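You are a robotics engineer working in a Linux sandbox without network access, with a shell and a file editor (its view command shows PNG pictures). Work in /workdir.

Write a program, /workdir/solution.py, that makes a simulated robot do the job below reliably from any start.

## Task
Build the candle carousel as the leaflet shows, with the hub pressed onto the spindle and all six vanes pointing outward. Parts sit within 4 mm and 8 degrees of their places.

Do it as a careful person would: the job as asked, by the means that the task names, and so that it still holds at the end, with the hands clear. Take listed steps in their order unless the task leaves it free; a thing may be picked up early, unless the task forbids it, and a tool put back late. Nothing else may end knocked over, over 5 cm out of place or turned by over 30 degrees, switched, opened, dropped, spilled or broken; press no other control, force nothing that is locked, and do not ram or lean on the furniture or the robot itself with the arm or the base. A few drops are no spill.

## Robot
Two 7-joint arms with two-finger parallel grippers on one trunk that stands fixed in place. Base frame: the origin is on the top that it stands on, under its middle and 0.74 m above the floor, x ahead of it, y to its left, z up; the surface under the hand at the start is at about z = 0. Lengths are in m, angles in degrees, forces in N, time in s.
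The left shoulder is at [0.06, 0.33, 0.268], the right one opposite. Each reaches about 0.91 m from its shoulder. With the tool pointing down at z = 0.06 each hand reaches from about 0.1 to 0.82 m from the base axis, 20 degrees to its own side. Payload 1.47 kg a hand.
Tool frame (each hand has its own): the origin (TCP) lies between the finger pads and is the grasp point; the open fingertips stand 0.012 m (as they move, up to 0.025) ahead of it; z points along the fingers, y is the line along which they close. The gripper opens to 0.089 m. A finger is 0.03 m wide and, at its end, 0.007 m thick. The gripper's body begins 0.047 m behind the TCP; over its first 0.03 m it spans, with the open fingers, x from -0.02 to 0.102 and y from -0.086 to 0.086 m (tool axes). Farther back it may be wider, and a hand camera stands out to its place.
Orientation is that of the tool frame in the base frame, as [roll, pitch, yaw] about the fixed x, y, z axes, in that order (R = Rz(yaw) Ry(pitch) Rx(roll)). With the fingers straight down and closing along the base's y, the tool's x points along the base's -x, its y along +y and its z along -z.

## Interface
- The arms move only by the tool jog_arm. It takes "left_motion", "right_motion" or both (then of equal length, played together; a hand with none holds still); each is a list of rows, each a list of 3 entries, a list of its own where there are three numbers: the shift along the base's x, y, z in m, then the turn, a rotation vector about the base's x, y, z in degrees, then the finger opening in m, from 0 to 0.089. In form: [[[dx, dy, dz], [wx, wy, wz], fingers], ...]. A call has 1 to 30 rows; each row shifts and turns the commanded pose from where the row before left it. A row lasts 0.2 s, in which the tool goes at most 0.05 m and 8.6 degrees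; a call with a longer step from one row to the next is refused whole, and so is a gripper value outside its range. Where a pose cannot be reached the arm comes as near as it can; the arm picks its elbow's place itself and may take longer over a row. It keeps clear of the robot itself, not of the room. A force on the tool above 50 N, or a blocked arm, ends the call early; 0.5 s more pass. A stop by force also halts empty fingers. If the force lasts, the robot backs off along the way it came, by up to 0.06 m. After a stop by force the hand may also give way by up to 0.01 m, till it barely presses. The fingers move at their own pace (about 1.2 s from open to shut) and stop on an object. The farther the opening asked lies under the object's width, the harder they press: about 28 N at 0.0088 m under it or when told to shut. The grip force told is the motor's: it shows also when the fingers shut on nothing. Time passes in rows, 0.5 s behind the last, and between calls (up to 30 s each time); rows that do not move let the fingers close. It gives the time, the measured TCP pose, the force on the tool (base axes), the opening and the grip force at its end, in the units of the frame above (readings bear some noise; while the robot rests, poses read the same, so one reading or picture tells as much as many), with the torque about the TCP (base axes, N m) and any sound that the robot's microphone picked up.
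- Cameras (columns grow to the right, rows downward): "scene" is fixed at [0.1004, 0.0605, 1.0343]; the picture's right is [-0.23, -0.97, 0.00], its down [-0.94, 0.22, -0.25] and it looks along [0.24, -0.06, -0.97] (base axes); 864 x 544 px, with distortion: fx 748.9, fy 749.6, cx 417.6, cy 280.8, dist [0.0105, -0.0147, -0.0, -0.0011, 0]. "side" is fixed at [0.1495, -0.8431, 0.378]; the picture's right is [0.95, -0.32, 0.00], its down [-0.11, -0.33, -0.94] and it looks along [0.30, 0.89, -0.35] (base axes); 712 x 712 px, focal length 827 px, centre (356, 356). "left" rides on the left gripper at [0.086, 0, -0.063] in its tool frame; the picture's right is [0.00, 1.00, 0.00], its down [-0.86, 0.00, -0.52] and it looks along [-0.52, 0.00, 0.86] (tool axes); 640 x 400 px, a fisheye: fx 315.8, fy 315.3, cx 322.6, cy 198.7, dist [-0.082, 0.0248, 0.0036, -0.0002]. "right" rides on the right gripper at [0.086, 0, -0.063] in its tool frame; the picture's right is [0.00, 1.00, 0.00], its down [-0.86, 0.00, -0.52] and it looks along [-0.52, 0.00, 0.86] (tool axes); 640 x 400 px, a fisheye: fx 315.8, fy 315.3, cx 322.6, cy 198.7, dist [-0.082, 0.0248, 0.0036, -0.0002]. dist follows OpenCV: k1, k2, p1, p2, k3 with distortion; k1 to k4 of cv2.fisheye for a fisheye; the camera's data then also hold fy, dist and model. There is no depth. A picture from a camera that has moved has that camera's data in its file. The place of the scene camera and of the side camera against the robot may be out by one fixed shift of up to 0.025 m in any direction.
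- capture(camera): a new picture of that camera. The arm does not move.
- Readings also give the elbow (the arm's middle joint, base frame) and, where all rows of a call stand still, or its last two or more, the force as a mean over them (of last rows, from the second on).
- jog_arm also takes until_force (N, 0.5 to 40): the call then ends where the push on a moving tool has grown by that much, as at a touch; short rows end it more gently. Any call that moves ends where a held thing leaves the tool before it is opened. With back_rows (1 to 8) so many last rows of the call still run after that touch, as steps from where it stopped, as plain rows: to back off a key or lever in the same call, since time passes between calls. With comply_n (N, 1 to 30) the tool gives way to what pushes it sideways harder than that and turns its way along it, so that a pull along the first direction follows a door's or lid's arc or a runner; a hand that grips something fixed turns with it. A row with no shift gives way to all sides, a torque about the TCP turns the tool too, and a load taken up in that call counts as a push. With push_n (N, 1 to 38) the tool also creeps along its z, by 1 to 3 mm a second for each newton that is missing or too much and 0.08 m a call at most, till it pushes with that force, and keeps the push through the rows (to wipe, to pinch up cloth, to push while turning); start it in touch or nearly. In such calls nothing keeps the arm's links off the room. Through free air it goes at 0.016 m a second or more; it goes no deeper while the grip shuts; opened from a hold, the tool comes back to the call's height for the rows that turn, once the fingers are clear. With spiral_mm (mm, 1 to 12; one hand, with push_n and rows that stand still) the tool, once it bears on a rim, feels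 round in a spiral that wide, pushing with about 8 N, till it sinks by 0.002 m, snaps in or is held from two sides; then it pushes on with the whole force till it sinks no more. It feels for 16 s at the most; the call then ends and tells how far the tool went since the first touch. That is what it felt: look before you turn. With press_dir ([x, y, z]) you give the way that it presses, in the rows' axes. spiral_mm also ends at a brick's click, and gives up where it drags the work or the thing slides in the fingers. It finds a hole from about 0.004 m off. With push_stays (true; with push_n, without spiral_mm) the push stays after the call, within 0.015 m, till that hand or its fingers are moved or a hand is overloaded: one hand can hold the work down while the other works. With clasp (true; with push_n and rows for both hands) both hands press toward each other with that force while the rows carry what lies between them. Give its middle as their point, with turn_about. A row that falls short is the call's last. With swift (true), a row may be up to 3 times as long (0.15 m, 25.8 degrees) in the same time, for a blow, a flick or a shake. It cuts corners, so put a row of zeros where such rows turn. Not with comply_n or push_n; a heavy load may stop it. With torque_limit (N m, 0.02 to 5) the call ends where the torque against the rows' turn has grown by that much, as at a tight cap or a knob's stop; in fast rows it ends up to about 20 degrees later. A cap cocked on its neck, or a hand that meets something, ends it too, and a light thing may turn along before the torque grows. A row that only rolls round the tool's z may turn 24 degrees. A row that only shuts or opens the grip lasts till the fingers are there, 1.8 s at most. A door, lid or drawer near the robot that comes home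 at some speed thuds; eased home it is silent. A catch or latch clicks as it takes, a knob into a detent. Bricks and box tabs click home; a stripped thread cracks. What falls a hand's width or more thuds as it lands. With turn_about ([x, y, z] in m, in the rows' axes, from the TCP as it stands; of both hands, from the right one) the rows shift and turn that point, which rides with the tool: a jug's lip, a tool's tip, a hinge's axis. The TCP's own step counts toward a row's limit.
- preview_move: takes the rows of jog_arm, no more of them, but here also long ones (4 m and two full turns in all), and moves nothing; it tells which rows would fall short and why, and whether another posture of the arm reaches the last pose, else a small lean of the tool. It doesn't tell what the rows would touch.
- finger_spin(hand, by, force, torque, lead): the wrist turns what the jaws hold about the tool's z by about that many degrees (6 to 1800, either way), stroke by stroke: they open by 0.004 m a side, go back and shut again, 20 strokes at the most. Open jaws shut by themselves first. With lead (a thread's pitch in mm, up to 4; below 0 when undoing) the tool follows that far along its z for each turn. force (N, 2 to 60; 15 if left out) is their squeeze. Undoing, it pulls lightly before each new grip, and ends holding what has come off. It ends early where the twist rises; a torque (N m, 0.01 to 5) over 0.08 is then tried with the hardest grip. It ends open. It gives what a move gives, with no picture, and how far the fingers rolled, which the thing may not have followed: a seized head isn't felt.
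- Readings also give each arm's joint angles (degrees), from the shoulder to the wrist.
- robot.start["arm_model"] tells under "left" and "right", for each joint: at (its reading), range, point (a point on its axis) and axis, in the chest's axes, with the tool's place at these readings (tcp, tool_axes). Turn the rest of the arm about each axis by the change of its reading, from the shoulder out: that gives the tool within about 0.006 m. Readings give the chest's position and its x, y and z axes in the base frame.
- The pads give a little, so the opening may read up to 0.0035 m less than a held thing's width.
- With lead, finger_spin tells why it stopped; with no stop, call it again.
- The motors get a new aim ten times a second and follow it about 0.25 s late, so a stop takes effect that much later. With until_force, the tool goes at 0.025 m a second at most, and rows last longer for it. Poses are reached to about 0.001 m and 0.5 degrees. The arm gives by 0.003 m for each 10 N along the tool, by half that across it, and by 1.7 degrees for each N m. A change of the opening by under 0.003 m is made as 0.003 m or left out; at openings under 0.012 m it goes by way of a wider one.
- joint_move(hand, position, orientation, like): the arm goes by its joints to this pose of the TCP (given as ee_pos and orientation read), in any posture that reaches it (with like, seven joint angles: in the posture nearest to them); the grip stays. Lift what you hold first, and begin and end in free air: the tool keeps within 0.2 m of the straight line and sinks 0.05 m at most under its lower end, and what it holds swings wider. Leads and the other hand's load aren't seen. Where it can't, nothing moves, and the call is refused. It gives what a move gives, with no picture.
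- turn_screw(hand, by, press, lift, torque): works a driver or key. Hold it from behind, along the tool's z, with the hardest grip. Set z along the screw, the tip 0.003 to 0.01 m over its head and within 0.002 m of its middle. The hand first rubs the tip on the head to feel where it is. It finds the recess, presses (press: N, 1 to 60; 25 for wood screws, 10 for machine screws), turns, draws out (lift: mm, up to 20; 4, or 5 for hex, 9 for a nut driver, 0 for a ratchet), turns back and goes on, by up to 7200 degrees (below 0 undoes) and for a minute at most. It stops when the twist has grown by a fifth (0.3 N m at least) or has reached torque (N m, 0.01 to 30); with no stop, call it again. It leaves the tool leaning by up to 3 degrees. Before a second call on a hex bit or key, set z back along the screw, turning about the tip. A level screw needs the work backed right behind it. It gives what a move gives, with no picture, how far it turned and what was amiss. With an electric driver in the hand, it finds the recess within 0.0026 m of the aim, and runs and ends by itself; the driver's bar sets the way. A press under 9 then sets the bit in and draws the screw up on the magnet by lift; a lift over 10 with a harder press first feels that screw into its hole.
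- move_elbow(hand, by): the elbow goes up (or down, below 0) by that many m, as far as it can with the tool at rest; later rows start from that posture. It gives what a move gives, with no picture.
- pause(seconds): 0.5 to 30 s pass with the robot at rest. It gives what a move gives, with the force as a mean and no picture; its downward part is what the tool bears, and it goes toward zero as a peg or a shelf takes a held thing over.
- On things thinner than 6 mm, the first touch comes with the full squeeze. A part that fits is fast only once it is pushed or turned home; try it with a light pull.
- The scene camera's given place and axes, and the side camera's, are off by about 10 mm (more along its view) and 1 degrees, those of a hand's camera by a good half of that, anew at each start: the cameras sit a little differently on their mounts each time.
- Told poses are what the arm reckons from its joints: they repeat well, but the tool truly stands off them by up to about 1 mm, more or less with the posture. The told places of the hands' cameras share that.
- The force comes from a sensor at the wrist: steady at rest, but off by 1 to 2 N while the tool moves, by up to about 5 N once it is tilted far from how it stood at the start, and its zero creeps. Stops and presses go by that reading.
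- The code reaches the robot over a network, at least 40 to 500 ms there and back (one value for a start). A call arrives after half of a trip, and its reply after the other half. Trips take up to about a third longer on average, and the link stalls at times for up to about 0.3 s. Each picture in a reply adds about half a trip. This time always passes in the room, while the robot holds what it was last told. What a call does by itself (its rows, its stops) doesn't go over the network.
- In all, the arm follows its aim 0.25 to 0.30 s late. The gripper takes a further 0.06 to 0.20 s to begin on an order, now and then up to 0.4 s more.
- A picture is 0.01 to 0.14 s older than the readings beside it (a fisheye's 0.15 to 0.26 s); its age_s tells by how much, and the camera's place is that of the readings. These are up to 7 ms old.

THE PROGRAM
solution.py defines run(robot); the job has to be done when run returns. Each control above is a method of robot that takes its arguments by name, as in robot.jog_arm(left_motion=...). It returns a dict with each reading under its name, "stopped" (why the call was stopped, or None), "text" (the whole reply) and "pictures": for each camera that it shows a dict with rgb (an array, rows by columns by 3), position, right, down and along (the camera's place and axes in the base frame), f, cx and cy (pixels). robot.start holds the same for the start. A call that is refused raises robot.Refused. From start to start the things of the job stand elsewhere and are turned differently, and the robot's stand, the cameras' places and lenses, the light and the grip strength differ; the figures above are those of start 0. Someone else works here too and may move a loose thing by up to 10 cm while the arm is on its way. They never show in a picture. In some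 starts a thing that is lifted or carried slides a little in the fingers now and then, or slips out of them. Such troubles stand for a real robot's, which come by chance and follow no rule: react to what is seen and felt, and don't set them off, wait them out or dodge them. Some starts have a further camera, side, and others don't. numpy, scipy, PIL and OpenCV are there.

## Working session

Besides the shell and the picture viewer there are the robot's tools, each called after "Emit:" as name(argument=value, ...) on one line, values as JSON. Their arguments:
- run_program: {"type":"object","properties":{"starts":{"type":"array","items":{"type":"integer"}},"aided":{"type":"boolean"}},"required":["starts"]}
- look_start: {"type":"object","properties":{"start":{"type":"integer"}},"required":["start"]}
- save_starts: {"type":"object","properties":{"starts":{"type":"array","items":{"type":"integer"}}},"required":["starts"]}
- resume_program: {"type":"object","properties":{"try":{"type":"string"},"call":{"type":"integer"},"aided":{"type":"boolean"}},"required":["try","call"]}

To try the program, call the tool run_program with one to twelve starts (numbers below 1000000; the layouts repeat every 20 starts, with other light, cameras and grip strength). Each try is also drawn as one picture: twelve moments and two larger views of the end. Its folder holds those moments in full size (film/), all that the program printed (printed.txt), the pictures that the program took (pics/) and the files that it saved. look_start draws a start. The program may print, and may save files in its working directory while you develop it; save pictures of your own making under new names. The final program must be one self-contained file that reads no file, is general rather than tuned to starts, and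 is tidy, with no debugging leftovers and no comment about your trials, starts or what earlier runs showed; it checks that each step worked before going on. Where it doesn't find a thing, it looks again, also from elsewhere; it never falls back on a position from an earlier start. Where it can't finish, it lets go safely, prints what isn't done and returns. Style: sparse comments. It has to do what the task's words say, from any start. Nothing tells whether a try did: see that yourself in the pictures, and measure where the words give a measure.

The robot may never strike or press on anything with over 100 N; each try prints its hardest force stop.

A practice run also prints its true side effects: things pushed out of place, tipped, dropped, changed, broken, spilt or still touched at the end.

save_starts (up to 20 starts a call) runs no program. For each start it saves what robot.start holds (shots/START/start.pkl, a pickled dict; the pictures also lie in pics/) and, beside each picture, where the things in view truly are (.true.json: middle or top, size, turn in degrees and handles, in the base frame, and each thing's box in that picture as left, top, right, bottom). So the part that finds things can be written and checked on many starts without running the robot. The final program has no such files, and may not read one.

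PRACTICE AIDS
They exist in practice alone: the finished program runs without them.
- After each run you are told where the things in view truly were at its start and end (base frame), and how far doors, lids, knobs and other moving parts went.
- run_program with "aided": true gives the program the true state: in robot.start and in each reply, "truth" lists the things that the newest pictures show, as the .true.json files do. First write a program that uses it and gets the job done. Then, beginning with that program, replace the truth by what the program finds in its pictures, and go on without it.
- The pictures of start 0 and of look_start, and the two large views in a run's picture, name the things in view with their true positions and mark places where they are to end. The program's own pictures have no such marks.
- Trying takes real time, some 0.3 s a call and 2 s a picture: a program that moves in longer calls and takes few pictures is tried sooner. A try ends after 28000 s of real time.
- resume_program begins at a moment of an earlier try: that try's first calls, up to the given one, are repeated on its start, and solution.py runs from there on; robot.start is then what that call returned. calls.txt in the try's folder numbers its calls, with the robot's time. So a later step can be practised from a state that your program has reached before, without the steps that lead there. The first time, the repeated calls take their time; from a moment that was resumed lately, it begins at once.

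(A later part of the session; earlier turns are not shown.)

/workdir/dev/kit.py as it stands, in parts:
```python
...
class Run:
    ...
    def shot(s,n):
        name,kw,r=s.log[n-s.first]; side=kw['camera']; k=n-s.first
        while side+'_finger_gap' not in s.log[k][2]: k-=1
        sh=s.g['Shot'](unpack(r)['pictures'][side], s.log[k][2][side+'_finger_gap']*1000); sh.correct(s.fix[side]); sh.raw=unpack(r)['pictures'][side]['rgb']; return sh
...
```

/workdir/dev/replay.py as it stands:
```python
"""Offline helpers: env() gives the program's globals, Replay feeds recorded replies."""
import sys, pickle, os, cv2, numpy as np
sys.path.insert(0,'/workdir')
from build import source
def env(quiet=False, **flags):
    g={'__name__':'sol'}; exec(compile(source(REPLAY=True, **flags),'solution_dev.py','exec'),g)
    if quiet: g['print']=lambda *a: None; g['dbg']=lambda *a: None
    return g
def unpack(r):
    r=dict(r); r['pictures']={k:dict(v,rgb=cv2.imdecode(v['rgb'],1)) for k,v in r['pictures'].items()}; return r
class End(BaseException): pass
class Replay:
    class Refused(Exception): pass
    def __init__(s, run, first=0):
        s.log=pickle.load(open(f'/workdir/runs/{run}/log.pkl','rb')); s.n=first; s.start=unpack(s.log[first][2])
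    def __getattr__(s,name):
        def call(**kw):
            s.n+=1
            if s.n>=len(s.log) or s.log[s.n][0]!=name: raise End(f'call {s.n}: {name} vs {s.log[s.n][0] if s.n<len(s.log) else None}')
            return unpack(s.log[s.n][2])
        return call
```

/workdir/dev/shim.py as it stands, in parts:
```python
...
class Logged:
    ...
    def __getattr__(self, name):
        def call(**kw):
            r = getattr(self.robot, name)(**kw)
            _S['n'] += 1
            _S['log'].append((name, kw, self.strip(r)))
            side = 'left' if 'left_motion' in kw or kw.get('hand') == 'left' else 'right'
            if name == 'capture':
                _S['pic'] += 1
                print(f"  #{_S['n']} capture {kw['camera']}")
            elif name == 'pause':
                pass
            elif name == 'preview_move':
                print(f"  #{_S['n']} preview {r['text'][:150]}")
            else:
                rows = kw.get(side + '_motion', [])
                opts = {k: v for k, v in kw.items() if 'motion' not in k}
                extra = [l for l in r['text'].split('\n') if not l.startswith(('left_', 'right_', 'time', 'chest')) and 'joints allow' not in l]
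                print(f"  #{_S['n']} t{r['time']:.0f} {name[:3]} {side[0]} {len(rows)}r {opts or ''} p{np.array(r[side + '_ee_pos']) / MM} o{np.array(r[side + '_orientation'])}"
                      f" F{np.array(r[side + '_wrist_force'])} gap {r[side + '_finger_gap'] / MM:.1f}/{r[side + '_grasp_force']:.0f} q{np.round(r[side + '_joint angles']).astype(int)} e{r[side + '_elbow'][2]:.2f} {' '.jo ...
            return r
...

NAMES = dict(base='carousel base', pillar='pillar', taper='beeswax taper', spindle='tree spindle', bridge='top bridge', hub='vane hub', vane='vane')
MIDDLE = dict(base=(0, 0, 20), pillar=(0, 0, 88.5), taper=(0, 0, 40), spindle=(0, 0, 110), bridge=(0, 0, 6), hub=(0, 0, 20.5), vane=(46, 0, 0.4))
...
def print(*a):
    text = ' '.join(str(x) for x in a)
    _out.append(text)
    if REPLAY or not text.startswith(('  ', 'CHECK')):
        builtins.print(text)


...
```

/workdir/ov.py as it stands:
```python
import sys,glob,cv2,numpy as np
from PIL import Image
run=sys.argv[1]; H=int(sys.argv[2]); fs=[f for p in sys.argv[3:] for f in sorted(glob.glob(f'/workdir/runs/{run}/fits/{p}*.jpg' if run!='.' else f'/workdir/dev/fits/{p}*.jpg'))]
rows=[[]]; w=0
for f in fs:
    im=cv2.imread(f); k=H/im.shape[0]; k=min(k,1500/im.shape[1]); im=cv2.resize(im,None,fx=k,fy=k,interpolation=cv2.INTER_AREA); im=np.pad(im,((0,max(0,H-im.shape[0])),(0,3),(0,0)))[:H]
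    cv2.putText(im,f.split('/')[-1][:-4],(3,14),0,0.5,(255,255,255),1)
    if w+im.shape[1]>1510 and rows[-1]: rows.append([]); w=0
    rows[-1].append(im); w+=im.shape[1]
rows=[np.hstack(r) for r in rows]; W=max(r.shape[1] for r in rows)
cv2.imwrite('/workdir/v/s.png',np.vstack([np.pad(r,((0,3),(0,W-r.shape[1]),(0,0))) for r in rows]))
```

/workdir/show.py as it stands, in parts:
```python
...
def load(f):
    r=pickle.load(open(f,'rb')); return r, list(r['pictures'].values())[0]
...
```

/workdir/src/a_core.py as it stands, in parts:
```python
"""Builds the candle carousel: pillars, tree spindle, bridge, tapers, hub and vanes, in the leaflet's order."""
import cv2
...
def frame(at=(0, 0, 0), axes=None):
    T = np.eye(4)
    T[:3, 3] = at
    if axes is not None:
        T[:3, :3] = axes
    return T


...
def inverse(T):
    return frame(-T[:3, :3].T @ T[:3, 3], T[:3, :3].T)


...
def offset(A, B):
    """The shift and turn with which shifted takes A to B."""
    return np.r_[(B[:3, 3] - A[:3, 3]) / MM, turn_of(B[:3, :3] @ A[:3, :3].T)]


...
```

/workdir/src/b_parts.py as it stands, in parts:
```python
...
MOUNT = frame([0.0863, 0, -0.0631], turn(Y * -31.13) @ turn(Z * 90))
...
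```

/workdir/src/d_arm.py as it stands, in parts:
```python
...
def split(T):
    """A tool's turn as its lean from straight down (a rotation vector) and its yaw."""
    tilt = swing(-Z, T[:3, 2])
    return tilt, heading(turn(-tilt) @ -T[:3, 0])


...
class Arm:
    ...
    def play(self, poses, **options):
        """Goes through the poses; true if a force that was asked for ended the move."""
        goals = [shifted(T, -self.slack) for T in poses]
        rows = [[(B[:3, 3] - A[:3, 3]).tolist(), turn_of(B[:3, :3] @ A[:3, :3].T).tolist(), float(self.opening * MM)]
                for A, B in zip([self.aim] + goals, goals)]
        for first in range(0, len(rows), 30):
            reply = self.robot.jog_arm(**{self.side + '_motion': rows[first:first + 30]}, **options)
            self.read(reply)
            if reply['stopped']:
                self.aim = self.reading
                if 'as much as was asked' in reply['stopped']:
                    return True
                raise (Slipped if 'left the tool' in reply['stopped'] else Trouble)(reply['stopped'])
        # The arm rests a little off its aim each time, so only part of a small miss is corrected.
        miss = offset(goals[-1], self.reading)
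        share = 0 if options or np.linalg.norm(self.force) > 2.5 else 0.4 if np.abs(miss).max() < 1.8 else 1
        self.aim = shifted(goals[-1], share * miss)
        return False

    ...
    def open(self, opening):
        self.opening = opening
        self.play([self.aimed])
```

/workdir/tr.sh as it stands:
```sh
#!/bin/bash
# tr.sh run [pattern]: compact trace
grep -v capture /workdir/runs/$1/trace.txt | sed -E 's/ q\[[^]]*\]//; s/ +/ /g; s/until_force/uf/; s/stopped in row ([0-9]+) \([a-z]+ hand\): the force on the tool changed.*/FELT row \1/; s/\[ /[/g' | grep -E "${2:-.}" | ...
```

```bash
cd /workdir && echo == 101; W=175 ./tr.sh 013_start101 | grep -B9 -m1 "Trouble: the fingers" | head -8; echo == 110; W=150 ./tr.sh 013_start110 | grep -A60 -m1 'plan taper' | grep -E 'taper|uf' | head -24; python3 ov.py 013_start106 330 $(ls runs/013_start106/fits | grep -E '^[0-9]+_taper' | head -4 | sed 's/.jpg//'); cp v/s.png v/a.png; python3 ov.py 013_start110 330 $(ls runs/013_start110/fits | grep -E 'taper' | head -8 | sed 's/.jpg//'); python3 -c "
import cv2,numpy as np
a,b=cv2.imread('v/a.png'),cv2.imread('v/s.png'); w=max(a.shape[1],b.shape[1]); cv2.imwrite('v/s.png',np.vstack([np.pad(i,((0,0),(0,w-i.shape[1]),(0,0))) for i in (a,b)]))"
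```

```text
== 101
 plan vane right cost 1.14 [335.57 -325.07 52.7 ] yaw 90.0 lean [2.74 -0.47] [367.44 -10.32 250.37] yaw -163.6 lean [0.02 0.08]
 #279 t499 jog r 30r p[335.3 -299.7 137.1] o[179.3 -2.8 90.3] F[-0.5 -0.4 0.3] gap 28.0/0 e0.52 
 #280 t500 jog r 2r p[332. -323. 108.6] o[179.3 -2.7 90.2] F[-0.4 -0.2 0. ] gap 28.0/0 e0.53 
 vane: score 0.97 n 76 x [-0.02 1.4 -0.11 0.45 -1.7 0.13] [335.77 -300.41 27.89] yaw -89.8 lean [2.95 -1.69] TRUE[0.9 1.6 -0.1] yaw -90.0 tilt 3
 #282 t501 jog r 2r p[333.7 -327. 95.6] o[178.2 -3.1 90.3] F[-0.5 -0.7 0.2] gap 28.0/0 e0.53 
 #283 t504 jog r 9r {'uf': 8} p[334.2 -327.4 55.7] o[178.2 -3.1 90.3] F[-0.2 -0.7 0.7] gap 28.0/0 e0.55 
 vane: score 0.92 n 73 x [0.13 -0.59 -1.5 0.36 -0.62 -0.02] [335.9 -301.01 26.5 ] yaw -89.9 lean [2.86 -0.62] TRUE[1. 1. -1.4] yaw -90.0 tilt 3
 #285 t505 jog r 2r p[334.7 -327.6 54.4] o[179.2 -2.6 90.2] F[-0.2 -0.4 0.5] gap 28.0/0 e0.55 
== 110
 plan taper left cost 0.77 [439.16 153.67 64.3 ] yaw -120.0 lean [8.68 -4.91] [245.78 -79.68 81.99] yaw 176.0 lean [-0.69 -9.98]
 taper: score 0.91 n 40 x [1.03 0.35 0.32 -0.18 -0.15 0. ] [440.09 154.03 4.32] yaw 0.0 lean [-0.18 -0.15] TRUE[-0. 0.2 0.3] yaw -90.0 tilt 0
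 #119 t262 jog l 8r {'uf': 8} p[440.2 154. 64. ] o[-179.9 9.9 -120.2] F[-0.2 -0.5 0.4] gap 32.9/0 e0.55 
 taper: score 0.42 n 18 x [-1.93 -2.63 0.03 -0.01 -0.02 0. ] [438.16 151.4 4.03] yaw 0.0 lean [-0.01 -0.02] TRUE[-1.9 -2.6 0. ] yaw -90.0 tilt 0
 held taper: score 0.72 n 28 x [-1.46 0.12 -0.69 -0.07 -0.54 0.02] TRUE[-1.5 -0.4 0.9] yaw -154.0 tilt 0
 slid taper: score 0.63 n 27 x [-2.93 0.12 -0.1 -0.11 0.53 0.03] TRUE[-0.3 -0.4 0.6] yaw -154.0 tilt 0
 held taper: score 0.74 n 29 x [-1.53 0. -0.74 -0.11 -0.62 0.03] TRUE[-1.5 0. 0.9] yaw -154.0 tilt 1
 slid taper: score 0.80 n 33 x [-1.34 -0.07 0.31 -0.21 -2.01 0.05] TRUE[-1. -0. -0.2] yaw -154.0 tilt 1
 #130 t282 jog l 15r {'uf': 4} p[245.2 -79.2 81.9] o[180. 9.4 176. ] F[-0.1 -0.3 0.3] gap 13.7/5 e0.55 FELT row 14
 inserted taper 0 0 [0.1 -0.21 1.7 -0.04 -0.12 -0.15] [-0.1 -0.3 0.3] TRUE[-1.7 0.3 1.4] yaw -154.0 tilt 3
 held taper: score 0.26 n 10 x [-0.34 0.02 -0.58 0.15 -0.02 -0.04] TRUE[-3.4 0.5 1.3] yaw -154.0 tilt 3
 slid taper: score 0.69 n 27 x [0.01 0.06 -2.11 -0.12 -12.16 0.01] TRUE[0.1 0.4 3.1] yaw -154.0 tilt 3
 #132 t284 jog l 4r {'uf': 6.0} p[245.1 -79.5 81.4] o[180. 9.4 176. ] F[-0.1 -0.1 -0.1] gap 13.7/6 e0.55 FELT row 4
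 inserted taper 0 0 [-1.61 -0.45 2.43 -0.82 -11.6 -0.11] [-0.1 -0.1 -0.1] TRUE[0. 0.1 2.6] yaw -154.0 tilt 3
 held taper: score 0.67 n 26 x [-0.12 -0.08 -0.27 -0.09 -0.04 -0.01] TRUE[0.1 0.3 2.8] yaw -154.0 tilt 3
 slid taper: score 0.69 n 27 x [0.8 -0.06 -0.83 -0.08 -0.67 -0.01] TRUE[-0.7 0.4 3.2] yaw -154.0 tilt 3
 #137 t291 jog l 15r {'uf': 4} p[249. -79.6 98.6] o[-179.7 -2.2 176.1] F[-0.2 -0.4 0.7] gap 13.7/5 e0.55 FELT row 4
 inserted taper 1.2 0 [2.4 -0.59 19.77 -0.18 -0.06 0. ] [-0.2 -0.4 0.7] TRUE[0.6 0.4 2.7] yaw -154.0 tilt 14
 held taper: score 0.62 n 24 x [0.14 0.01 -0.33 -0.09 0.17 -0. ] TRUE[0.1 0.3 1.8] yaw -154.0 tilt 14
 slid taper: score 0.60 n 25 x [-2.09 0.09 1.06 0.04 6.51 -0. ] TRUE[0.3 0.3 0.4] yaw -154.0 tilt 14
 #142 t296 jog l 15r {'uf': 4} p[245. -79. 98.3] o[179.7 -1.9 176.2] F[0. -0.3 0. ] gap 13.1/5 e0.55 FELT row 3
 inserted taper -1.2 0 [-1.62 0.27 19.57 0.45 -0.12 0.15] [0. -0.3 0. ] TRUE[0.2 0.1 1.5] yaw -154.0 tilt 15
 held taper: score 0.53 n 18 x [0.18 -0.01 -0.41 -0.03 0.15 -0. ] TRUE[1. -0.2 1.4] yaw -154.0 tilt 15
 slid taper: score 0.61 n 20 x [-0.97 0.12 0.45 -0.08 13.17 0.01] TRUE[-1.8 0.1 0.9] yaw -154.0 tilt 15
```

View /workdir/v/s.png

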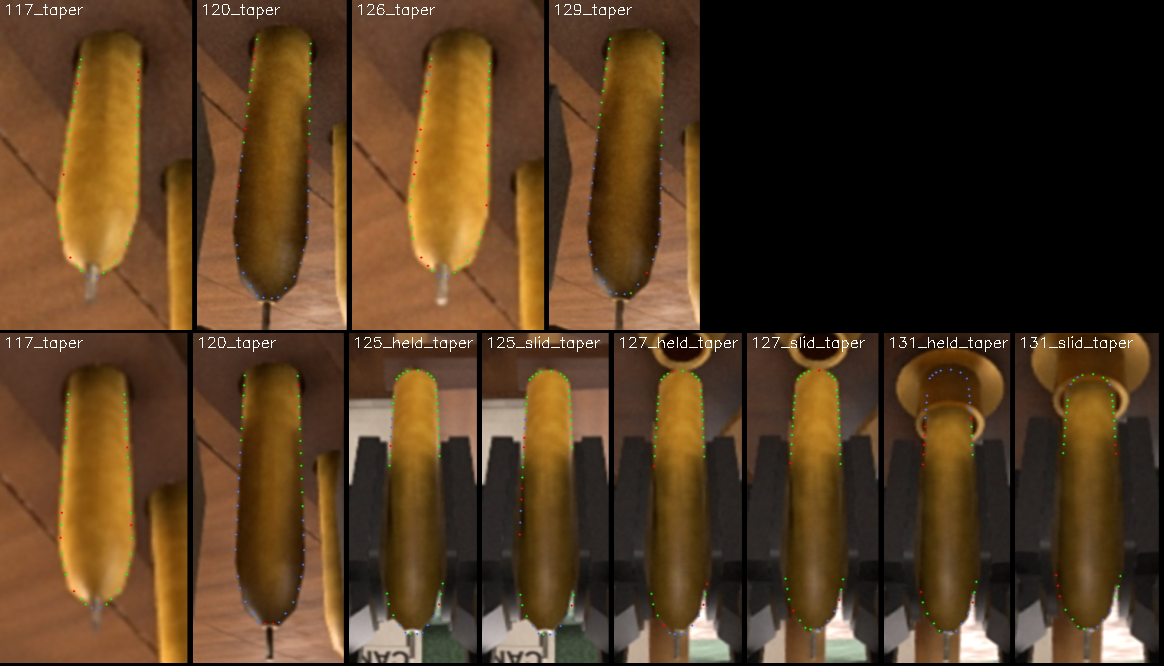

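```bash
cd /workdir/dev && cat > t11.py <<'EOF'
from kit import *
g=env(True); globals().update({k:v for k,v in g.items() if k not in('print','__name__')})
for run in sys.argv[1:]:
    L=pickle.load(open(f'/workdir/runs/{run}/log.pkl','rb')); out={'left':[],'right':[]}
    for n,(name,kw,r) in enumerate(L):
        if 'left_ee_pos' in r: last=r
        if name=='capture' and kw['camera'] in out:
            s=kw['camera']; p=r['pictures'][s]
            rd=frame(last[s+'_ee_pos'],Rotation.from_euler('xyz',last[s+'_orientation'],degrees=True).as_matrix())
            told=frame(p['position'],Rotation.from_matrix(np.column_stack([p['right'],p['down'],p['along']])).as_matrix())
            T=told@inverse(MOUNT); out[s].append(np.r_[offset(rd,T),offset(frame(),inverse(rd)@T)])
    for s,o in out.items():
        o=np.array(o); print(run[-3:],s[0],'world',o[:,:3].mean(0).round(1),o[:,:3].std(0).round(1),'tool',o[:,6:].mean(0).round(1),o[:,6:].std(0).round(1))
EOF
python3 t11.py 013_start101 013_start102 013_start104 013_start106 013_start110; grep -h calibration ../runs/013_start10[12]/trace.txt | cut -c1-200
```

```text
101 l world [0.3 0.3 0.3] [0.2 0.2 0.1] tool [-0.2  0.1 -0.2 -0.  -0.  -0.1] [0.3 0.3 0.1 0.1 0.  0. ]
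101 r world [ 0.6  1.4 -1.9] [1.9 2.  0.7] tool [ 2.9  0.4  2.1 -0.   0.  -0.1] [0.4 0.5 0.2 0.1 0.1 0. ]
102 l world [ 0.3 -0.4  0.3] [0.2 0.2 0.2] tool [ 0.  -0.2 -0.3  0.   0.   0. ] [0.4 0.4 0.2 0.1 0.1 0.1]
102 r world [-0.1 -1.1 -0.3] [0.2 0.2 0.3] tool [-0.4 -0.1  0.2 -0.  -0.   0. ] [0.8 0.7 0.3 0.1 0.1 0.1]
104 l world [0.4 0.3 0.3] [0.1 0.2 0.2] tool [-0.2 -0.2 -0.3  0.  -0.   0. ] [0.4 0.3 0.2 0.1 0.1 0.1]
104 r world [ 0.7 -0.2 -0.1] [0.2 0.2 0.2] tool [-0.3 -0.1  0.1 -0.  -0.   0. ] [0.5 0.5 0.2 0.1 0.  0.1]
106 l world [-0.3 -0.3  0.2] [0.2 0.2 0.2] tool [-0.1  0.2 -0.2 -0.   0.  -0.1] [0.3 0.3 0.2 0.  0.  0. ]
106 r world [-0.8 -0.1 -0.2] [0.1 0.1 0.2] tool [-0.3 -0.2  0.1 -0.  -0.  -0.1] [0.5 0.5 0.2 0.  0.  0. ]
110 l world [-0.2 -0.1  0.1] [0.2 0.3 0.2] tool [ 0.  -0.1 -0.1  0.   0.   0.1] [0.3 0.3 0.2 0.1 0.1 0. ]
110 r world [-0.6  0.2 -0.1] [0.2 0.3 0.2] tool [-0.3 -0.3  0.1 -0.  -0.   0.1] [0.4 0.4 0.2 0.1 0.1 0.1]
    calibration: score 0.89 n 1237 x [-2.97  8.39 -6.5  -0.77 -0.01  0.4   3.3  -1.45  0.21 -0.04 -0.05 -0.01 -1.86 -0.06 -0.1 ]  0.573706865310669
    calibration: score 0.89 n 1228 x [-0.69  2.07  4.23 -0.5  -0.15 -0.04 -0.03  0.29 -0.05  0.02 -0.01 -0.13  0.4   0.04 -0.12]  0.7760590314865112
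    calibration: score 0.87 n 1221 x [ 5.51  3.31 -2.63  0.21  0.07 -0.89 -0.91  0.21 -0.33 -0.05  0.04  0.25  0.22 -0.03 -0.1 ]  0.7482802867889404
    calibration: score 0.90 n 1268 x [-1.25  1.25 -4.72 -0.16  0.03 -0.    0.28  0.24  0.1   0.02 -0.02 -0.02 -0.11  0.03  0.12]  0.7703664898872375
```

```bash
cd /workdir/dev && cat > slides.py <<'EOF'
"""Slides in the fingers and moves of loose things, from the truth in aided logs."""
from kit import *
from scipy.spatial.transform import Rotation
for run in sys.argv[1:]:
    L=pickle.load(open(f'/workdir/runs/{run}/log.pkl','rb')); last={}; out=[]; carries=0; prev=None
    for n,(name,kw,r) in enumerate(L):
        if 'left_ee_pos' not in r or not r.get('truth'): continue
        for s in ('left','right'):
            if r[s+'_grasp_force']>3 and r[s+'_finger_gap']>0.002:
                R=Rotation.from_euler('xyz',r[s+'_orientation'],degrees=True).as_matrix(); p=np.array(r[s+'_ee_pos'])
                c={18:'pillar',14:'beeswax taper',5:'tree spindle',22:'top bridge',56:'vane hub',10:'vane'}
                w=min(c,key=lambda k:abs(k-r[s+'_finger_gap']*1000-0.3))
                t=min((t for t in r['truth'] if t['name']==c[w]),key=lambda t:np.linalg.norm(p-t['centre']),default=None)
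                if t is None: continue
                v=R.T@(t['centre']-p)*1000
                if s in last and np.linalg.norm(v-last[s][0])>2.2 and np.linalg.norm(v)<110: out.append(f"#{n} {c[w].split()[-1]} {np.round(v-last[s][0])} tilt {last[s][1]}>{t['tilt']}{' uf' if 'until_force' in kw else ''}")
                carries+=s not in last
                last[s]=v,t['tilt']
            else: last.pop(s,None)
        now={t['name']:t for t in r['truth'] if t['name'] in('vane hub','top bridge','carousel base')}
        if prev and not last:
            for k,t in now.items():
                if k in prev and t['centre'][2]<0.03 and np.linalg.norm(np.subtract(t['centre'],prev[k]['centre']))>0.004: out.append(f"#{n} MOVED {k} {np.round(np.subtract(t['centre'],prev[k]['centre'])*1000)}")
        prev=dict(prev or {},**now)
        if 'left the tool' in (r['stopped'] or ''): out.append(f'#{n} SLIP {r.get("heard")}')
    print(run,carries,'carries',' | '.join(out[:8]))
EOF
python3 slides.py $(cd ../runs; ls -d 013*); cd ..; W=210 ./tr.sh 013_start108 | grep -A10 'plan spindle' | cut -c1-230; python3 - <<'EOF'
import pickle
L=pickle.load(open('/workdir/runs/013_start108/log.pkl','rb'))
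for n,(name,kw,r) in list(enumerate(L))[-7:]:
    print(n,name,r.get('time'),r.get('heard'),[(t['centre'],t['yaw'],t['tilt'],t['foot_top_z']) for t in r.get('truth') or [] if 'spindle' in t['name']])
EOF
```

```text
013_start101 14 carries 
013_start102 16 carries #294 vane [ 1. -2.  3.] tilt 4>4
013_start103 3 carries 
013_start104 3 carries #80 spindle [-0. -0.  8.] tilt 0>0
013_start105 3 carries 
013_start106 12 carries 
013_start107 3 carries #81 spindle [0. 0. 4.] tilt 0>0
013_start108 3 carries #81 SLIP thud
013_start109 3 carries 
013_start110 5 carries #80 spindle [-0.  1.  2.] tilt 0>0 | #103 bridge [ 1. -1. -3.] tilt 0>1
 plan spindle left cost 0.00 [294.3 349.38 200.36] yaw -60.0 lean [0.27 0.44] [348.99 -7.73 201.76] yaw -111.6 lean [0.01 -0.06]
 #73 t152 jog l 19r p[294.3 349.3 255.5] o[179.9 0.5 -60.1] F[0. 0.1 -0.1] gap 30.4/0 e0.49 
 spindle: score 0.83 n 74 x [1.3 0.29 -0.1 0.17 0.2 0. ] [294.09 350.58 3.9 ] yaw 0.0 lean [0.17 0.2 ] TRUE[-0.5 0.3 -0.1] yaw -90.0 tilt 0
 #75 t153 jog l 2r p[295.5 349.1 239.5] o[179.9 0.5 -60.1] F[0. 0. 0.2] gap 30.4/0 e0.49 
 #76 t156 jog l 9r {'uf': 8} p[295.6 349.3 199.1] o[179.9 0.5 -60.1] F[0. 0.2 -0.3] gap 30.4/0 e0.49 
 spindle: score 0.76 n 68 x [-0.14 0.32 0.08 -0.05 -0. 0. ] [293.95 350.9 4.08] yaw 0.0 lean [-0.05 -0. ] TRUE[-1.1 1. 0.1] yaw -90.0 tilt 0
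 #78 t157 jog l 2r p[294.8 350.4 199.4] o[-179.8 -0.2 -60.1] F[0. 0.2 -0.3] gap 30.4/0 e0.49 
 #79 t158 jog l 1r p[294.7 350.4 199.3] o[-179.8 -0.2 -60.1] F[0.1 0.2 -0.2] gap 4.8/26 e0.49 
 #80 t160 jog l 4r p[294.5 350.5 229.9] o[-179.8 -0.2 -60.1] F[0. 0.1 -1. ] gap 4.8/26 e0.49 
 #81 t162 jog l 26r p[294.6 349.6 395. ] o[-179.8 -0.2 -60.2] F[0.1 0.2 -0.2] gap 0.0/20 e0.51 heard: thud stopped in row 7 (left hand): the held thing left the tool; the commanded pose is now the measured one
<run_path>.Slipped: stopped in row 7 (left hand): the held thing left the tool; the commanded pose is now the measured one
79 jog_arm 158.2 None [([0.295, 0.35, 0.114], -90.0, 0, [0.004, 0.224])]
80 jog_arm 159.7 None [([0.295, 0.35, 0.145], -90.0, 0, [0.035, 0.255])]
81 jog_arm 161.7 thud [([0.165, 0.391, 0.028], -110.0, 102, [-0.056, 0.112])]
82 pause 163.9 None [([0.162, 0.425, 0.026], 121.0, 103, [-0.056, 0.109])]
83 capture None None [([0.162, 0.425, 0.026], 121.0, 103, [-0.056, 0.109])]
84 capture None None [([0.162, 0.425, 0.026], 121.0, 103, [-0.056, 0.109])]
85 capture None None [([0.162, 0.425, 0.026], 121.0, 103, [-0.056, 0.109])]
```

```bash
cd /workdir && wc -l src/*.py dev/shim.py && cat build.py && cat src/a_core.py src/b_parts.py
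```

```text
  179 src/a_core.py
  220 src/b_parts.py
  182 src/c_vision.py
  110 src/d_arm.py
  106 src/e_world.py
  393 src/f_job.py
  149 dev/shim.py
 1339 total
"""python3 build.py [final] [NAME=value ...]: joins src/ into solution.py; lines ending in #dev are for development only."""
import glob, re, sys
def source(final=False, **flags):
    text = ''.join(open(f).read() for f in sorted(glob.glob('/workdir/src/*.py')))
    if final:
        return ''.join(l for l in text.splitlines(True) if not l.rstrip().endswith('#dev'))
    flags = dict(dict(RESUME=None, STOP=None, REPLAY=False), **flags)
    return text + open('/workdir/dev/shim.py').read() + ''.join(f'{k} = {v!r}\n' for k, v in flags.items())
if __name__ == '__main__':
    flags = dict(a.split('=') for a in sys.argv[1:] if '=' in a)
    text = source('final' in sys.argv, **flags)
    compile(text, 'solution.py', 'exec')
    open('/workdir/solution.py', 'w').write(text)
    print(len(text.splitlines()), 'lines')
"""Builds the candle carousel: pillars, tree spindle, bridge, tapers, hub and vanes, in the leaflet's order."""
import cv2
import numpy as np
from scipy.spatial.transform import Rotation

MM = 0.001
X, Y, Z = np.eye(3)


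# ---------------------------------------------------------------- geometry

def frame(at=(0, 0, 0), axes=None):
    T = np.eye(4)
    T[:3, 3] = at
    if axes is not None:
        T[:3, :3] = axes
    return T


def turn(vector):
    """Rotation matrix of a rotation vector in degrees."""
    return cv2.Rodrigues(np.radians(np.asarray(vector, float)))[0]


def turn_of(axes):
    return Rotation.from_matrix(axes).as_rotvec(degrees=True)


def swing(a, b):
    """Rotation vector of the shortest turn from direction a to direction b."""
    axis = np.cross(a, b)
    return unit(axis) * np.degrees(np.arctan2(np.linalg.norm(axis), np.dot(a, b)))


def inverse(T):
    return frame(-T[:3, :3].T @ T[:3, 3], T[:3, :3].T)


def apply(T, points):
    return np.asarray(points) @ T[:3, :3].T + T[:3, 3]


def nudge(x):
    """Frame of a shift x[:3] in mm and a turn x[3:6] in degrees."""
    return frame(np.asarray(x[:3]) * MM, turn(x[3:6]))


def shifted(T, x):
    """T shifted (mm) and turned about its own origin (degrees), both in the base's axes."""
    return frame(T[:3, 3] + np.asarray(x[:3]) * MM, turn(x[3:6]) @ T[:3, :3])


def offset(A, B):
    """The shift and turn with which shifted takes A to B."""
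    return np.r_[(B[:3, 3] - A[:3, 3]) / MM, turn_of(B[:3, :3] @ A[:3, :3].T)]


def spin(angle):
    return frame(axes=turn(Z * angle))


def raised(T, height):
    return frame(Z * height) @ T


def unit(v):
    return v / np.maximum(np.linalg.norm(v, axis=-1, keepdims=True), 1e-12)


def wrap(angle, period=360.0):
    return (angle + period / 2) % period - period / 2


def heading(v):
    return float(np.degrees(np.arctan2(v[1], v[0])))


def level(angle):
    return np.array([np.cos(np.radians(angle)), np.sin(np.radians(angle)), 0.0])


def apart(A, B):
    return float(np.linalg.norm(A[:3, 3] - B[:3, 3]))


def lean(T):
    return float(np.linalg.norm(swing(T[:3, 2], Z)))


# ---------------------------------------------------------------- shapes (given in mm)
# An outline has rows of: point, step along the edge, outward direction, tone.
# A tone weighs how the inside differs from the outside: brighter, yellower, or either way in brightness.

BRIGHT, DARK = (1, 0, 0), (-1, 0, 0)
BRASS, WAX, PALE, WALNUT, RED = (0.8, 0.3, 0), (0.2, 0.6, 0), (0.1, 1.5, 0.25), (0, -1.2, 0.5), (0, -0.4, 0)
BIRCH, EITHER = (0.3, 1.0, 0.3), (0, 0, 1)


def outline(points, steps, outward, tone):
    return np.column_stack(np.broadcast_arrays(points * MM, steps * MM, outward, np.array(tone, float)))


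def circle(radius, z, at=(0, 0), count=24):
    a = np.arange(count) * 2 * np.pi / count
    return np.column_stack([np.cos(a), np.sin(a), 0 * a]) * radius + [*at, z]


def ring(radius, z, tone, at=(0, 0), count=24):
    out = circle(1, 0, count=count)
    return outline(circle(radius, z, at, count), np.cross(Z, out) * 2 * np.pi * radius / count, out, tone)


def line(a, b, outward, tone, count=6):
    a, b = np.array(a, float), np.array(b, float)
    share = (np.arange(count)[:, None] + 0.5) / count
    return outline(a + share * (b - a), (b - a) / count, np.array(outward, float), tone)


def flanks(eye, profile, tone, pitch=5.0):
    """Both silhouette lines of an upright turned shape with a profile of (z, radius) sections."""
    e, rows = eye / MM, []
    for (z0, r0), (z1, r1) in zip(profile, profile[1:]):
        reach = r0 + (r1 - r0) * (e[2] - z0) / (z1 - z0)
        half = np.degrees(np.arccos(np.clip(reach / np.hypot(e[0], e[1]), -1, 1)))
        for out in (level(heading(e) - half), level(heading(e) + half)):
            rows.append(line(out * r0 + Z * z0, out * r1 + Z * z1, out, tone, int(np.ceil((z1 - z0) / pitch))))
    return np.vstack(rows)


def arc(eye, radius, z, side, tone, count=8, width=65):
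    """The stretch of a circle that faces the eye (side 1) or faces away from it (side -1)."""
    out = side * np.array([level(heading(eye) + a) for a in np.linspace(-width, width, count)])
    return outline(out * radius + Z * z, np.cross(Z, out) * radius * np.radians(2 * width) / count, out, tone)


# A solid is convex and has rows of a normal and an offset, with normal . p + offset <= 0 inside.

def block(low, high):
    return np.column_stack([np.vstack([np.eye(3), -np.eye(3)]), np.r_[np.negative(high), low] * MM])


def post(low, high, at=(0, 0)):
    (z0, r0), (z1, r1) = low, high
    normals = circle(1, (r0 - r1) / (z1 - z0), count=14)
    sides = np.column_stack([normals, -(normals @ [*at, z0] + 0.974 * r0) * MM])
    return np.vstack([sides, [0, 0, 1, -z1 * MM], [0, 0, -1, z0 * MM]])


def placed(solids, T):
    back = inverse(T)
    return [solid @ back for solid in solids]


def hidden(eye, points, solids):
    """Which points lie behind one of the solids, seen from the eye."""
    out = np.zeros(len(points), bool)
    for solid in solids:
        start = solid[:, :3] @ eye + solid[:, 3] + 0.3 * MM
        rate = (points - eye) @ solid[:, :3].T
        cross = -start / np.where(np.abs(rate) < 1e-9, 1e-9, rate)
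        enter = np.where(rate <= -1e-9, cross, 0).max(axis=1)
        leave = np.where(rate > -1e-9, cross, 1).min(axis=1)
        out |= enter < np.minimum(leave, 1)
    return out


def balls(points, radius):
    """Rows of a centre and a radius: the room that a thing takes up."""
    return np.column_stack([points, np.full(len(points), radius)]) * MM


def probes(inside, outside, bright=0.0, yellow=0.0):
    """Rows of two points and the weights that scale the step in colour between them to about one."""
    inside, outside = np.broadcast_arrays(np.atleast_2d(inside), np.atleast_2d(outside))
    return np.column_stack([inside * MM, outside * MM, np.tile([bright, yellow], (len(inside), 1))])


def stem_probes(heights, offset, **step):
    return np.vstack([probes([0, 0, z], circle(offset, z, count=4), **step) for z in heights])


# ---------------------------------------------------------------- the hand and the parts

DOWN = np.diag([-1.0, 1.0, -1.0])
MOUNT = frame([0.0863, 0, -0.0631], turn(Y * -31.13) @ turn(Z * 90))


def fingertip(gap):
    """How far the fingertips stand ahead of the TCP at an opening, both in mm."""
    return np.sqrt(51 ** 2 - (gap / 2 - 10.5) ** 2) - 27.7


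def finger_outline(gap):
    tip, rows = fingertip(gap), []
    for s in (-1, 1):
        y = s * (gap / 2 + 0.2)
        rows += [line((-15, y, tip - 22), (-15, y, tip - 3), (0, -s, 0), DARK, 10),
                 line((-12, y, tip + 0.3), (12, y, tip + 0.3), (0, -s, 1), DARK, 10),
                 line((15, y + s * 3, tip - 0.15), (15, y + s * 6, tip - 0.15), Z, DARK, 4),
                 line((15, y + s * 7.1, tip - 9), (15, y + s * 7.1, tip - 1), Y * s, DARK, 6)]
    return np.vstack(rows)


def finger_solids(gap):
    tip, solids = fingertip(gap), []
    for s in (-1, 1):
        for width, inner, outer, end in ((15.5, -0.6, 8.5, tip + 1.5), (12, 0, 17, tip - 6), (19, 1, 26, -14), (19, 1, 50, -28)):
            low, high = sorted([s * (gap / 2 + inner), s * (gap / 2 + outer)])
            solids.append(block((-width, low, -80), (width, high, end)))
    return solids


def hand_boxes(gap):
    """Low and high corners of the boxes that hold the fingers, gripper, camera and wrist."""
    tip, h = fingertip(gap) + 1, gap / 2
    return np.array([[(-15, -h - 7, -22), (15, h + 7, tip)], [(-10, -h - 15, -22), (10, h + 15, tip - 8)],
                     [(-18, -h - 32, -40), (18, h + 32, -18)], [(-22, -h - 46, -77), (22, h + 46, -40)],
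                     [(-48, -58, -130), (48, 58, -77)], [(60, -20, -90), (104, 20, -45)],
                     [(30, -12, -135), (90, 12, -70)], [(-62, -62, -310), (62, 62, -130)]]) * MM


def hold(at, tilt=0.0, yaw=0.0):
    """A tool pose in a part's frame: the camera is on the part's -x side at yaw 0, and tilt lowers it."""
    return frame(np.array(at) * MM, turn(Z * yaw) @ turn(Y * -tilt) @ DOWN)


def lying(z, pitch=90.0):
    return frame(Z * z * MM, turn(Y * pitch))


class Kind:
    rack = []


class Base(Kind):
    name, turns, cell = 'base', range(0, 180, 3), 3
    rests = [frame()]
    spread = (4, 4, 0.5, 0.1, 0.1, 3)
    top, hole, bearing, cup_rim = 22, 62, 32.5, 40
    cups = [level(a)[:2] * 82 for a in (45, 135, 225, 315)]
    edges = np.vstack([ring(102, 22, WALNUT, count=60), ring(8.1, 32.5, BRASS)]
                      + [ring(5.1, 22, DARK, (x, 0), 16) for x in (-62, 62)]
                      + [ring(r, z, BRASS, c) for c in cups for r, z in ((17.05, 25.6), (10.1, 40.1))])
    solids = [post((0, 102), (22, 102))] + [post((22, 10.1), (40, 10.1), c) for c in cups]
    room = np.vstack([balls(circle(90, 11, count=30), 12), balls(circle(62, 11, count=20), 11)]
                     + [balls([[*c, 28]], 15) for c in cups])
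    marks = np.vstack([probes(circle(13, 26, c, 6), circle(23, 22, c, 6), yellow=2) for c in cups]
                      + [probes(circle(5, 32, count=4), circle(16, 22, count=4), yellow=2)]
                      + [probes([x, 0, 22], circle(10, 22, (x, 0), 4), bright=-2) for x in (-62, 62)])

    @staticmethod
    def outline(eye):
        return Base.edges


class Pillar(Kind):
    name, turns, cell = 'pillar', [0], 2
    notch, depth, slack, squeeze = 15, 15, 5, 0
    rests = [frame(Z * 5 * MM)]
    spread = (4, 4, 0.4, 0.2, 0.2, 0)
    width, opening, symmetry = 18, 38, 15
    holds = [hold((0, 0, 157))]
    shaft = [(41, 7.0), (52, 7.6), (68, 8.4), (85, 7.9), (100, 7.4), (116, 6.95), (130, 6.8)]
    solids = [post((0, 4.6), (15, 4.6)), post((15, 9), (35, 9)), post((35, 6.8), (137, 6.8)),
              post((137, 9), (160, 9)), post((160, 3.8), (174, 3.4))]
    room = balls([[0, 0, z] for z in range(6, 172, 11)], 9)
    marks = stem_probes(range(35, 166, 13), 17, yellow=6)

    @staticmethod
    def outline(eye):
        return np.vstack([flanks(eye, [(16, 9), (34, 9)], PALE), flanks(eye, Pillar.shaft, PALE, 8),
                          flanks(eye, [(138, 9), (159, 9)], PALE, 3), flanks(eye, [(161, 3.95), (171, 3.95), (177, 2.3)], PALE, 3),
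                          arc(eye, 9, 15, 1, PALE), arc(eye, 9, 160, -1, PALE, 10), arc(eye, 9, 160, 1, EITHER),
                          arc(eye, 2.3, 177.3, -1, PALE, 4)])


class Taper(Kind):
    name, turns, cell = 'taper', [0], 2
    notch, depth, slack, squeeze = 15, 18, 2, 11.5
    rests = [frame(Z * 4 * MM)]
    spread = (4, 4, 0.4, 0.3, 0.3, 0)
    width, opening, symmetry = 14, 32, 15
    holds = [hold((0, 0, 60), tilt) for tilt in (10, 20, 30)]
    solids = [post((0, 6.8), (68, 6.8)), post((68, 6.8), (79, 2.5))]
    rack = [post((-5, 30), (16, 30))]
    room = balls([[0, 0, z] for z in range(6, 82, 9)], 7)
    marks = stem_probes(range(30, 75, 8), 14, yellow=1.5)

    @staticmethod
    def outline(eye):
        return np.vstack([flanks(eye, [(2, 6.4), (14, 6.7), (66, 6.7), (74, 5.3), (79, 2.3)], WAX, 3.5),
                          arc(eye, 6.4, 0.9, 1, WAX, 10), arc(eye, 2, 79.5, -1, WAX, 4)])


class Spindle(Kind):
    name, turns, cell = 'spindle', [0], 2
    notch, depth, slack, squeeze = 15, 26.5, 5, 0
    rests = [frame(Z * 4 * MM)]
    spread = (4, 4, 0.4, 0.3, 0.3, 0)
    width, opening, symmetry = 5, 30, 15
    length = 220
    holds = [hold((0, 0, 196))]
    solids = [post((29, 44), (35, 44)), post((108, 7.7), (132, 7.7)), post((35, 2.5), (219, 2.5))]
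    trees = [post((35, 42), (95, 28))]
    room = np.vstack([balls(circle(36, 34, count=14), 9), balls(circle(27, 58, count=8), 14), balls(circle(27, 82, count=8), 10),
                      balls([[0, 0, z] for z in (112, 128)], 9), balls([[0, 0, z] for z in (3, 15, *range(140, 220, 7))], 4)])
    marks = np.vstack([probes(circle(40, 35, count=16), circle(50, 35, count=16), bright=2, yellow=2),
                       stem_probes((112, 120, 128), 15, yellow=-1.5)])

    @staticmethod
    def outline(eye):
        return np.vstack([arc(eye, 44.7, 30.5, 1, BRIGHT, 20, 80), arc(eye, 44.7, 34, -1, BRIGHT, 20, 80),
                          flanks(eye, [(110, 8), (130, 8)], RED, 2),
                          arc(eye, 7, 108, 1, RED), arc(eye, 7, 132, -1, RED),
                          flanks(eye, [(170, 2.4), (218, 2.4)], EITHER, 4), arc(eye, 2, 219.5, -1, EITHER, 3)])


class Bridge(Kind):
    name, turns, cell = 'bridge', range(0, 180, 3), 2
    notch, depth, slack, squeeze = 180, 60, 5, 0
    rests = [frame()]
    spread = (4, 4, 0.4, 0.2, 0.2, 4)
    width, opening, symmetry = 22, 44, 180
    holds = [hold((-32, 0, 26))]
    edges = np.vstack([ring(4, 12, DARK, (x, 0), 20) for x in (-62, 62)] + [ring(2.5, 12, DARK, count=16)]
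                      + [line((-74, 11 * s, 12), (74, 11 * s, 12), Y * s, WALNUT, 20) for s in (-1, 1)]
                      + [line((76 * s, -9, 12), (76 * s, 9, 12), X * s, WALNUT, 4) for s in (-1, 1)])
    solids = [block((-76, -11, 0), (76, 11, 12))]
    room = balls([[x, y, 6] for x in range(-70, 71, 10) for y in (-5, 5)], 7)
    marks = np.vstack([probes([x, 0, 12], [[x - 9, 0, 12], [x + 9, 0, 12], [x, 7, 12], [x, -7, 12]], bright=-2.5) for x in (-62, 0, 62)]
                      + [probes([x, 5 * s, 12], [x, 20 * s, 6], yellow=-7) for x in (-70, -45, -20, 20, 45, 70) for s in (-1, 1)])

    @staticmethod
    def outline(eye):
        return Bridge.edges


class Hub(Kind):
    name, turns, cell = 'hub', range(0, 60, 6), 2
    notch, depth, slack, squeeze = 60, 23, 5, 0
    rests = [frame()]
    spread = (4, 4, 0.4, 0.2, 0.2, 6)
    width, opening, symmetry = 56, 80, 60
    top, socket = 24, 19
    holds = [hold((0, 0, 24), 0, yaw) for yaw in (0, 20, 40)]
    edges = np.vstack([ring(28.05, 24, BRIGHT, count=48)]
                      + [line(c + 3.7 * u - 2.6 * v, c + 3.7 * u + 2.6 * v, u, DARK, 3)
                         for a in range(0, 360, 60) for c in [level(a) * 19 + Z * 23.3]
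                         for b in range(a, a + 360, 90) for u, v in [(level(b), level(b + 90))]])
    solids = [post((0, 28), (23.2, 28)), post((24, 8.5), (33, 8.5)), post((33, 8.5), (41, 4))]
    room = np.vstack([balls(circle(17, 12, count=10), 13), balls([[0, 0, 32]], 9)])
    marks = np.vstack([probes(circle(19, 23, count=6), circle(19, 24, count=12)[1::2], bright=-1.5),
                       probes(circle(19, 23, count=6), circle(26, 24, count=6), bright=-1.5),
                       probes(circle(24, 24, count=12)[1::2], circle(44, 12, count=12)[1::2], bright=2.5),
                       probes([0, 0, 30], circle(19, 24, count=12)[1::4], yellow=3)])

    @staticmethod
    def outline(eye):
        return Hub.edges


class Vane(Kind):
    """Its frame lies on the peg's axis under the stem, with x toward the blade's tip."""
    name, turns, cell = 'vane', range(0, 360, 5), 3
    notch, depth, slack, squeeze = 360, 15, 5, 0
    rests = [frame(Z * 28 * MM, turn(Y * 2.5))]
    spread = (4, 4, 1, 1.5, 1.5, 4)
    width, opening, symmetry = 10, 28, 360
    holds = [hold((22, 0, 26.7)), hold((22.5, 0, 27.5), -10), hold((26, 0, 28.3), -20)]
    blade = frame(Z * 5.5 * MM, turn(X * 25))
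    solids = [block((-4.5, -5, 0), (41.5, 5, 11))] + placed([block((37, -9, -1), (95, 9, 1))], blade)
    rack = [post((-28, 30), (0, 30))]
    room = np.vstack([balls([[x, 0, 5.5] for x in range(0, 42, 8)], 6), balls([[0, 0, -4], [0, 0, -11]], 4.5),
                      balls(apply(blade, np.array([[48, 0, 0], [62, 7, 0], [62, -7, 0], [76, 11, 0], [76, -11, 0],
                                                   [88, 14, 0], [88, 0, 0], [88, -14, 0]]) * MM) / MM, 8)])
    marks = np.vstack([probes([x, 0, 11], [[x, -15, 9], [x, 15, 9]], bright=2) for x in (0, 10, 20, 30)]
                      + [probes([0, 0, 11], [-15, 0, 9], bright=2)]
                      + [probes([x, s * (w - 5), 5.5 + s * 0.45 * (w - 5)], [x, s * (w + 7), 5.5 + s * 0.45 * w], bright=1.6)
                         for x, w in ((50, 11.5), (65, 14.5), (78, 17), (88, 19)) for s in (-1, 1)]
                      + [probes([91, y, 5.5 + 0.45 * y], [102, y, 5.5 + 0.45 * y], bright=1.6) for y in (-10, 0, 10)])

    @staticmethod
    def outline(eye):
        e, across, up = eye / MM, Vane.blade[:3, 1], Vane.blade[:3, 2]
        behind, rows = e[0] < -4.5, []
        for s in (-1, 1):
            z = 0 if s * e[1] > 5 else 11
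            rows.append(line((-3, 5.05 * s, z), (34, 5.05 * s, z), Y * s + Z * (z - 5.5) / 5.5, BRIGHT, 10))
            face = Z * 5.5 + up * (-0.9 if s * (e - X * 65) @ across > 16 else 0.9)
            rows.append(line(face + X * 39 + across * s * 10.1, face + X * 89 + across * s * 21.6, across * s, BRIGHT, 14))
            if behind and s * e[1] < 5:
                rows += [line((-4.5, 5 * s, 1.5), (-4.5, 5 * s, 9.5), Y * s, BIRCH, 4),
                         line((-3.5, 3.55 * s, -13), (-3.5, 3.55 * s, -3.5), Y * s, BIRCH, 5)]
        face = Z * 5.5 + up * (-0.9 if e[0] > 96 else 0.9)
        rows += [line(face + X * 96.1 - across * 17, face + X * 96.1 + across * 17, X, BRIGHT, 10),
                 line((-4.5, -4, 11), (-4.5, 4, 11), -X, EITHER if behind else BRIGHT, 5), line((41.5, -4, 11), (41.5, 4, 11), X, EITHER, 5)]
        if behind:
            rows += [line((-4.5, -4.5, 0), (-4.5, 4.5, 0), -X, BRIGHT, 4), line((-3.5, -2.5, -14.1), (-3.5, 2.5, -14.1), -X, BIRCH, 6)]
        return np.vstack(rows)
```

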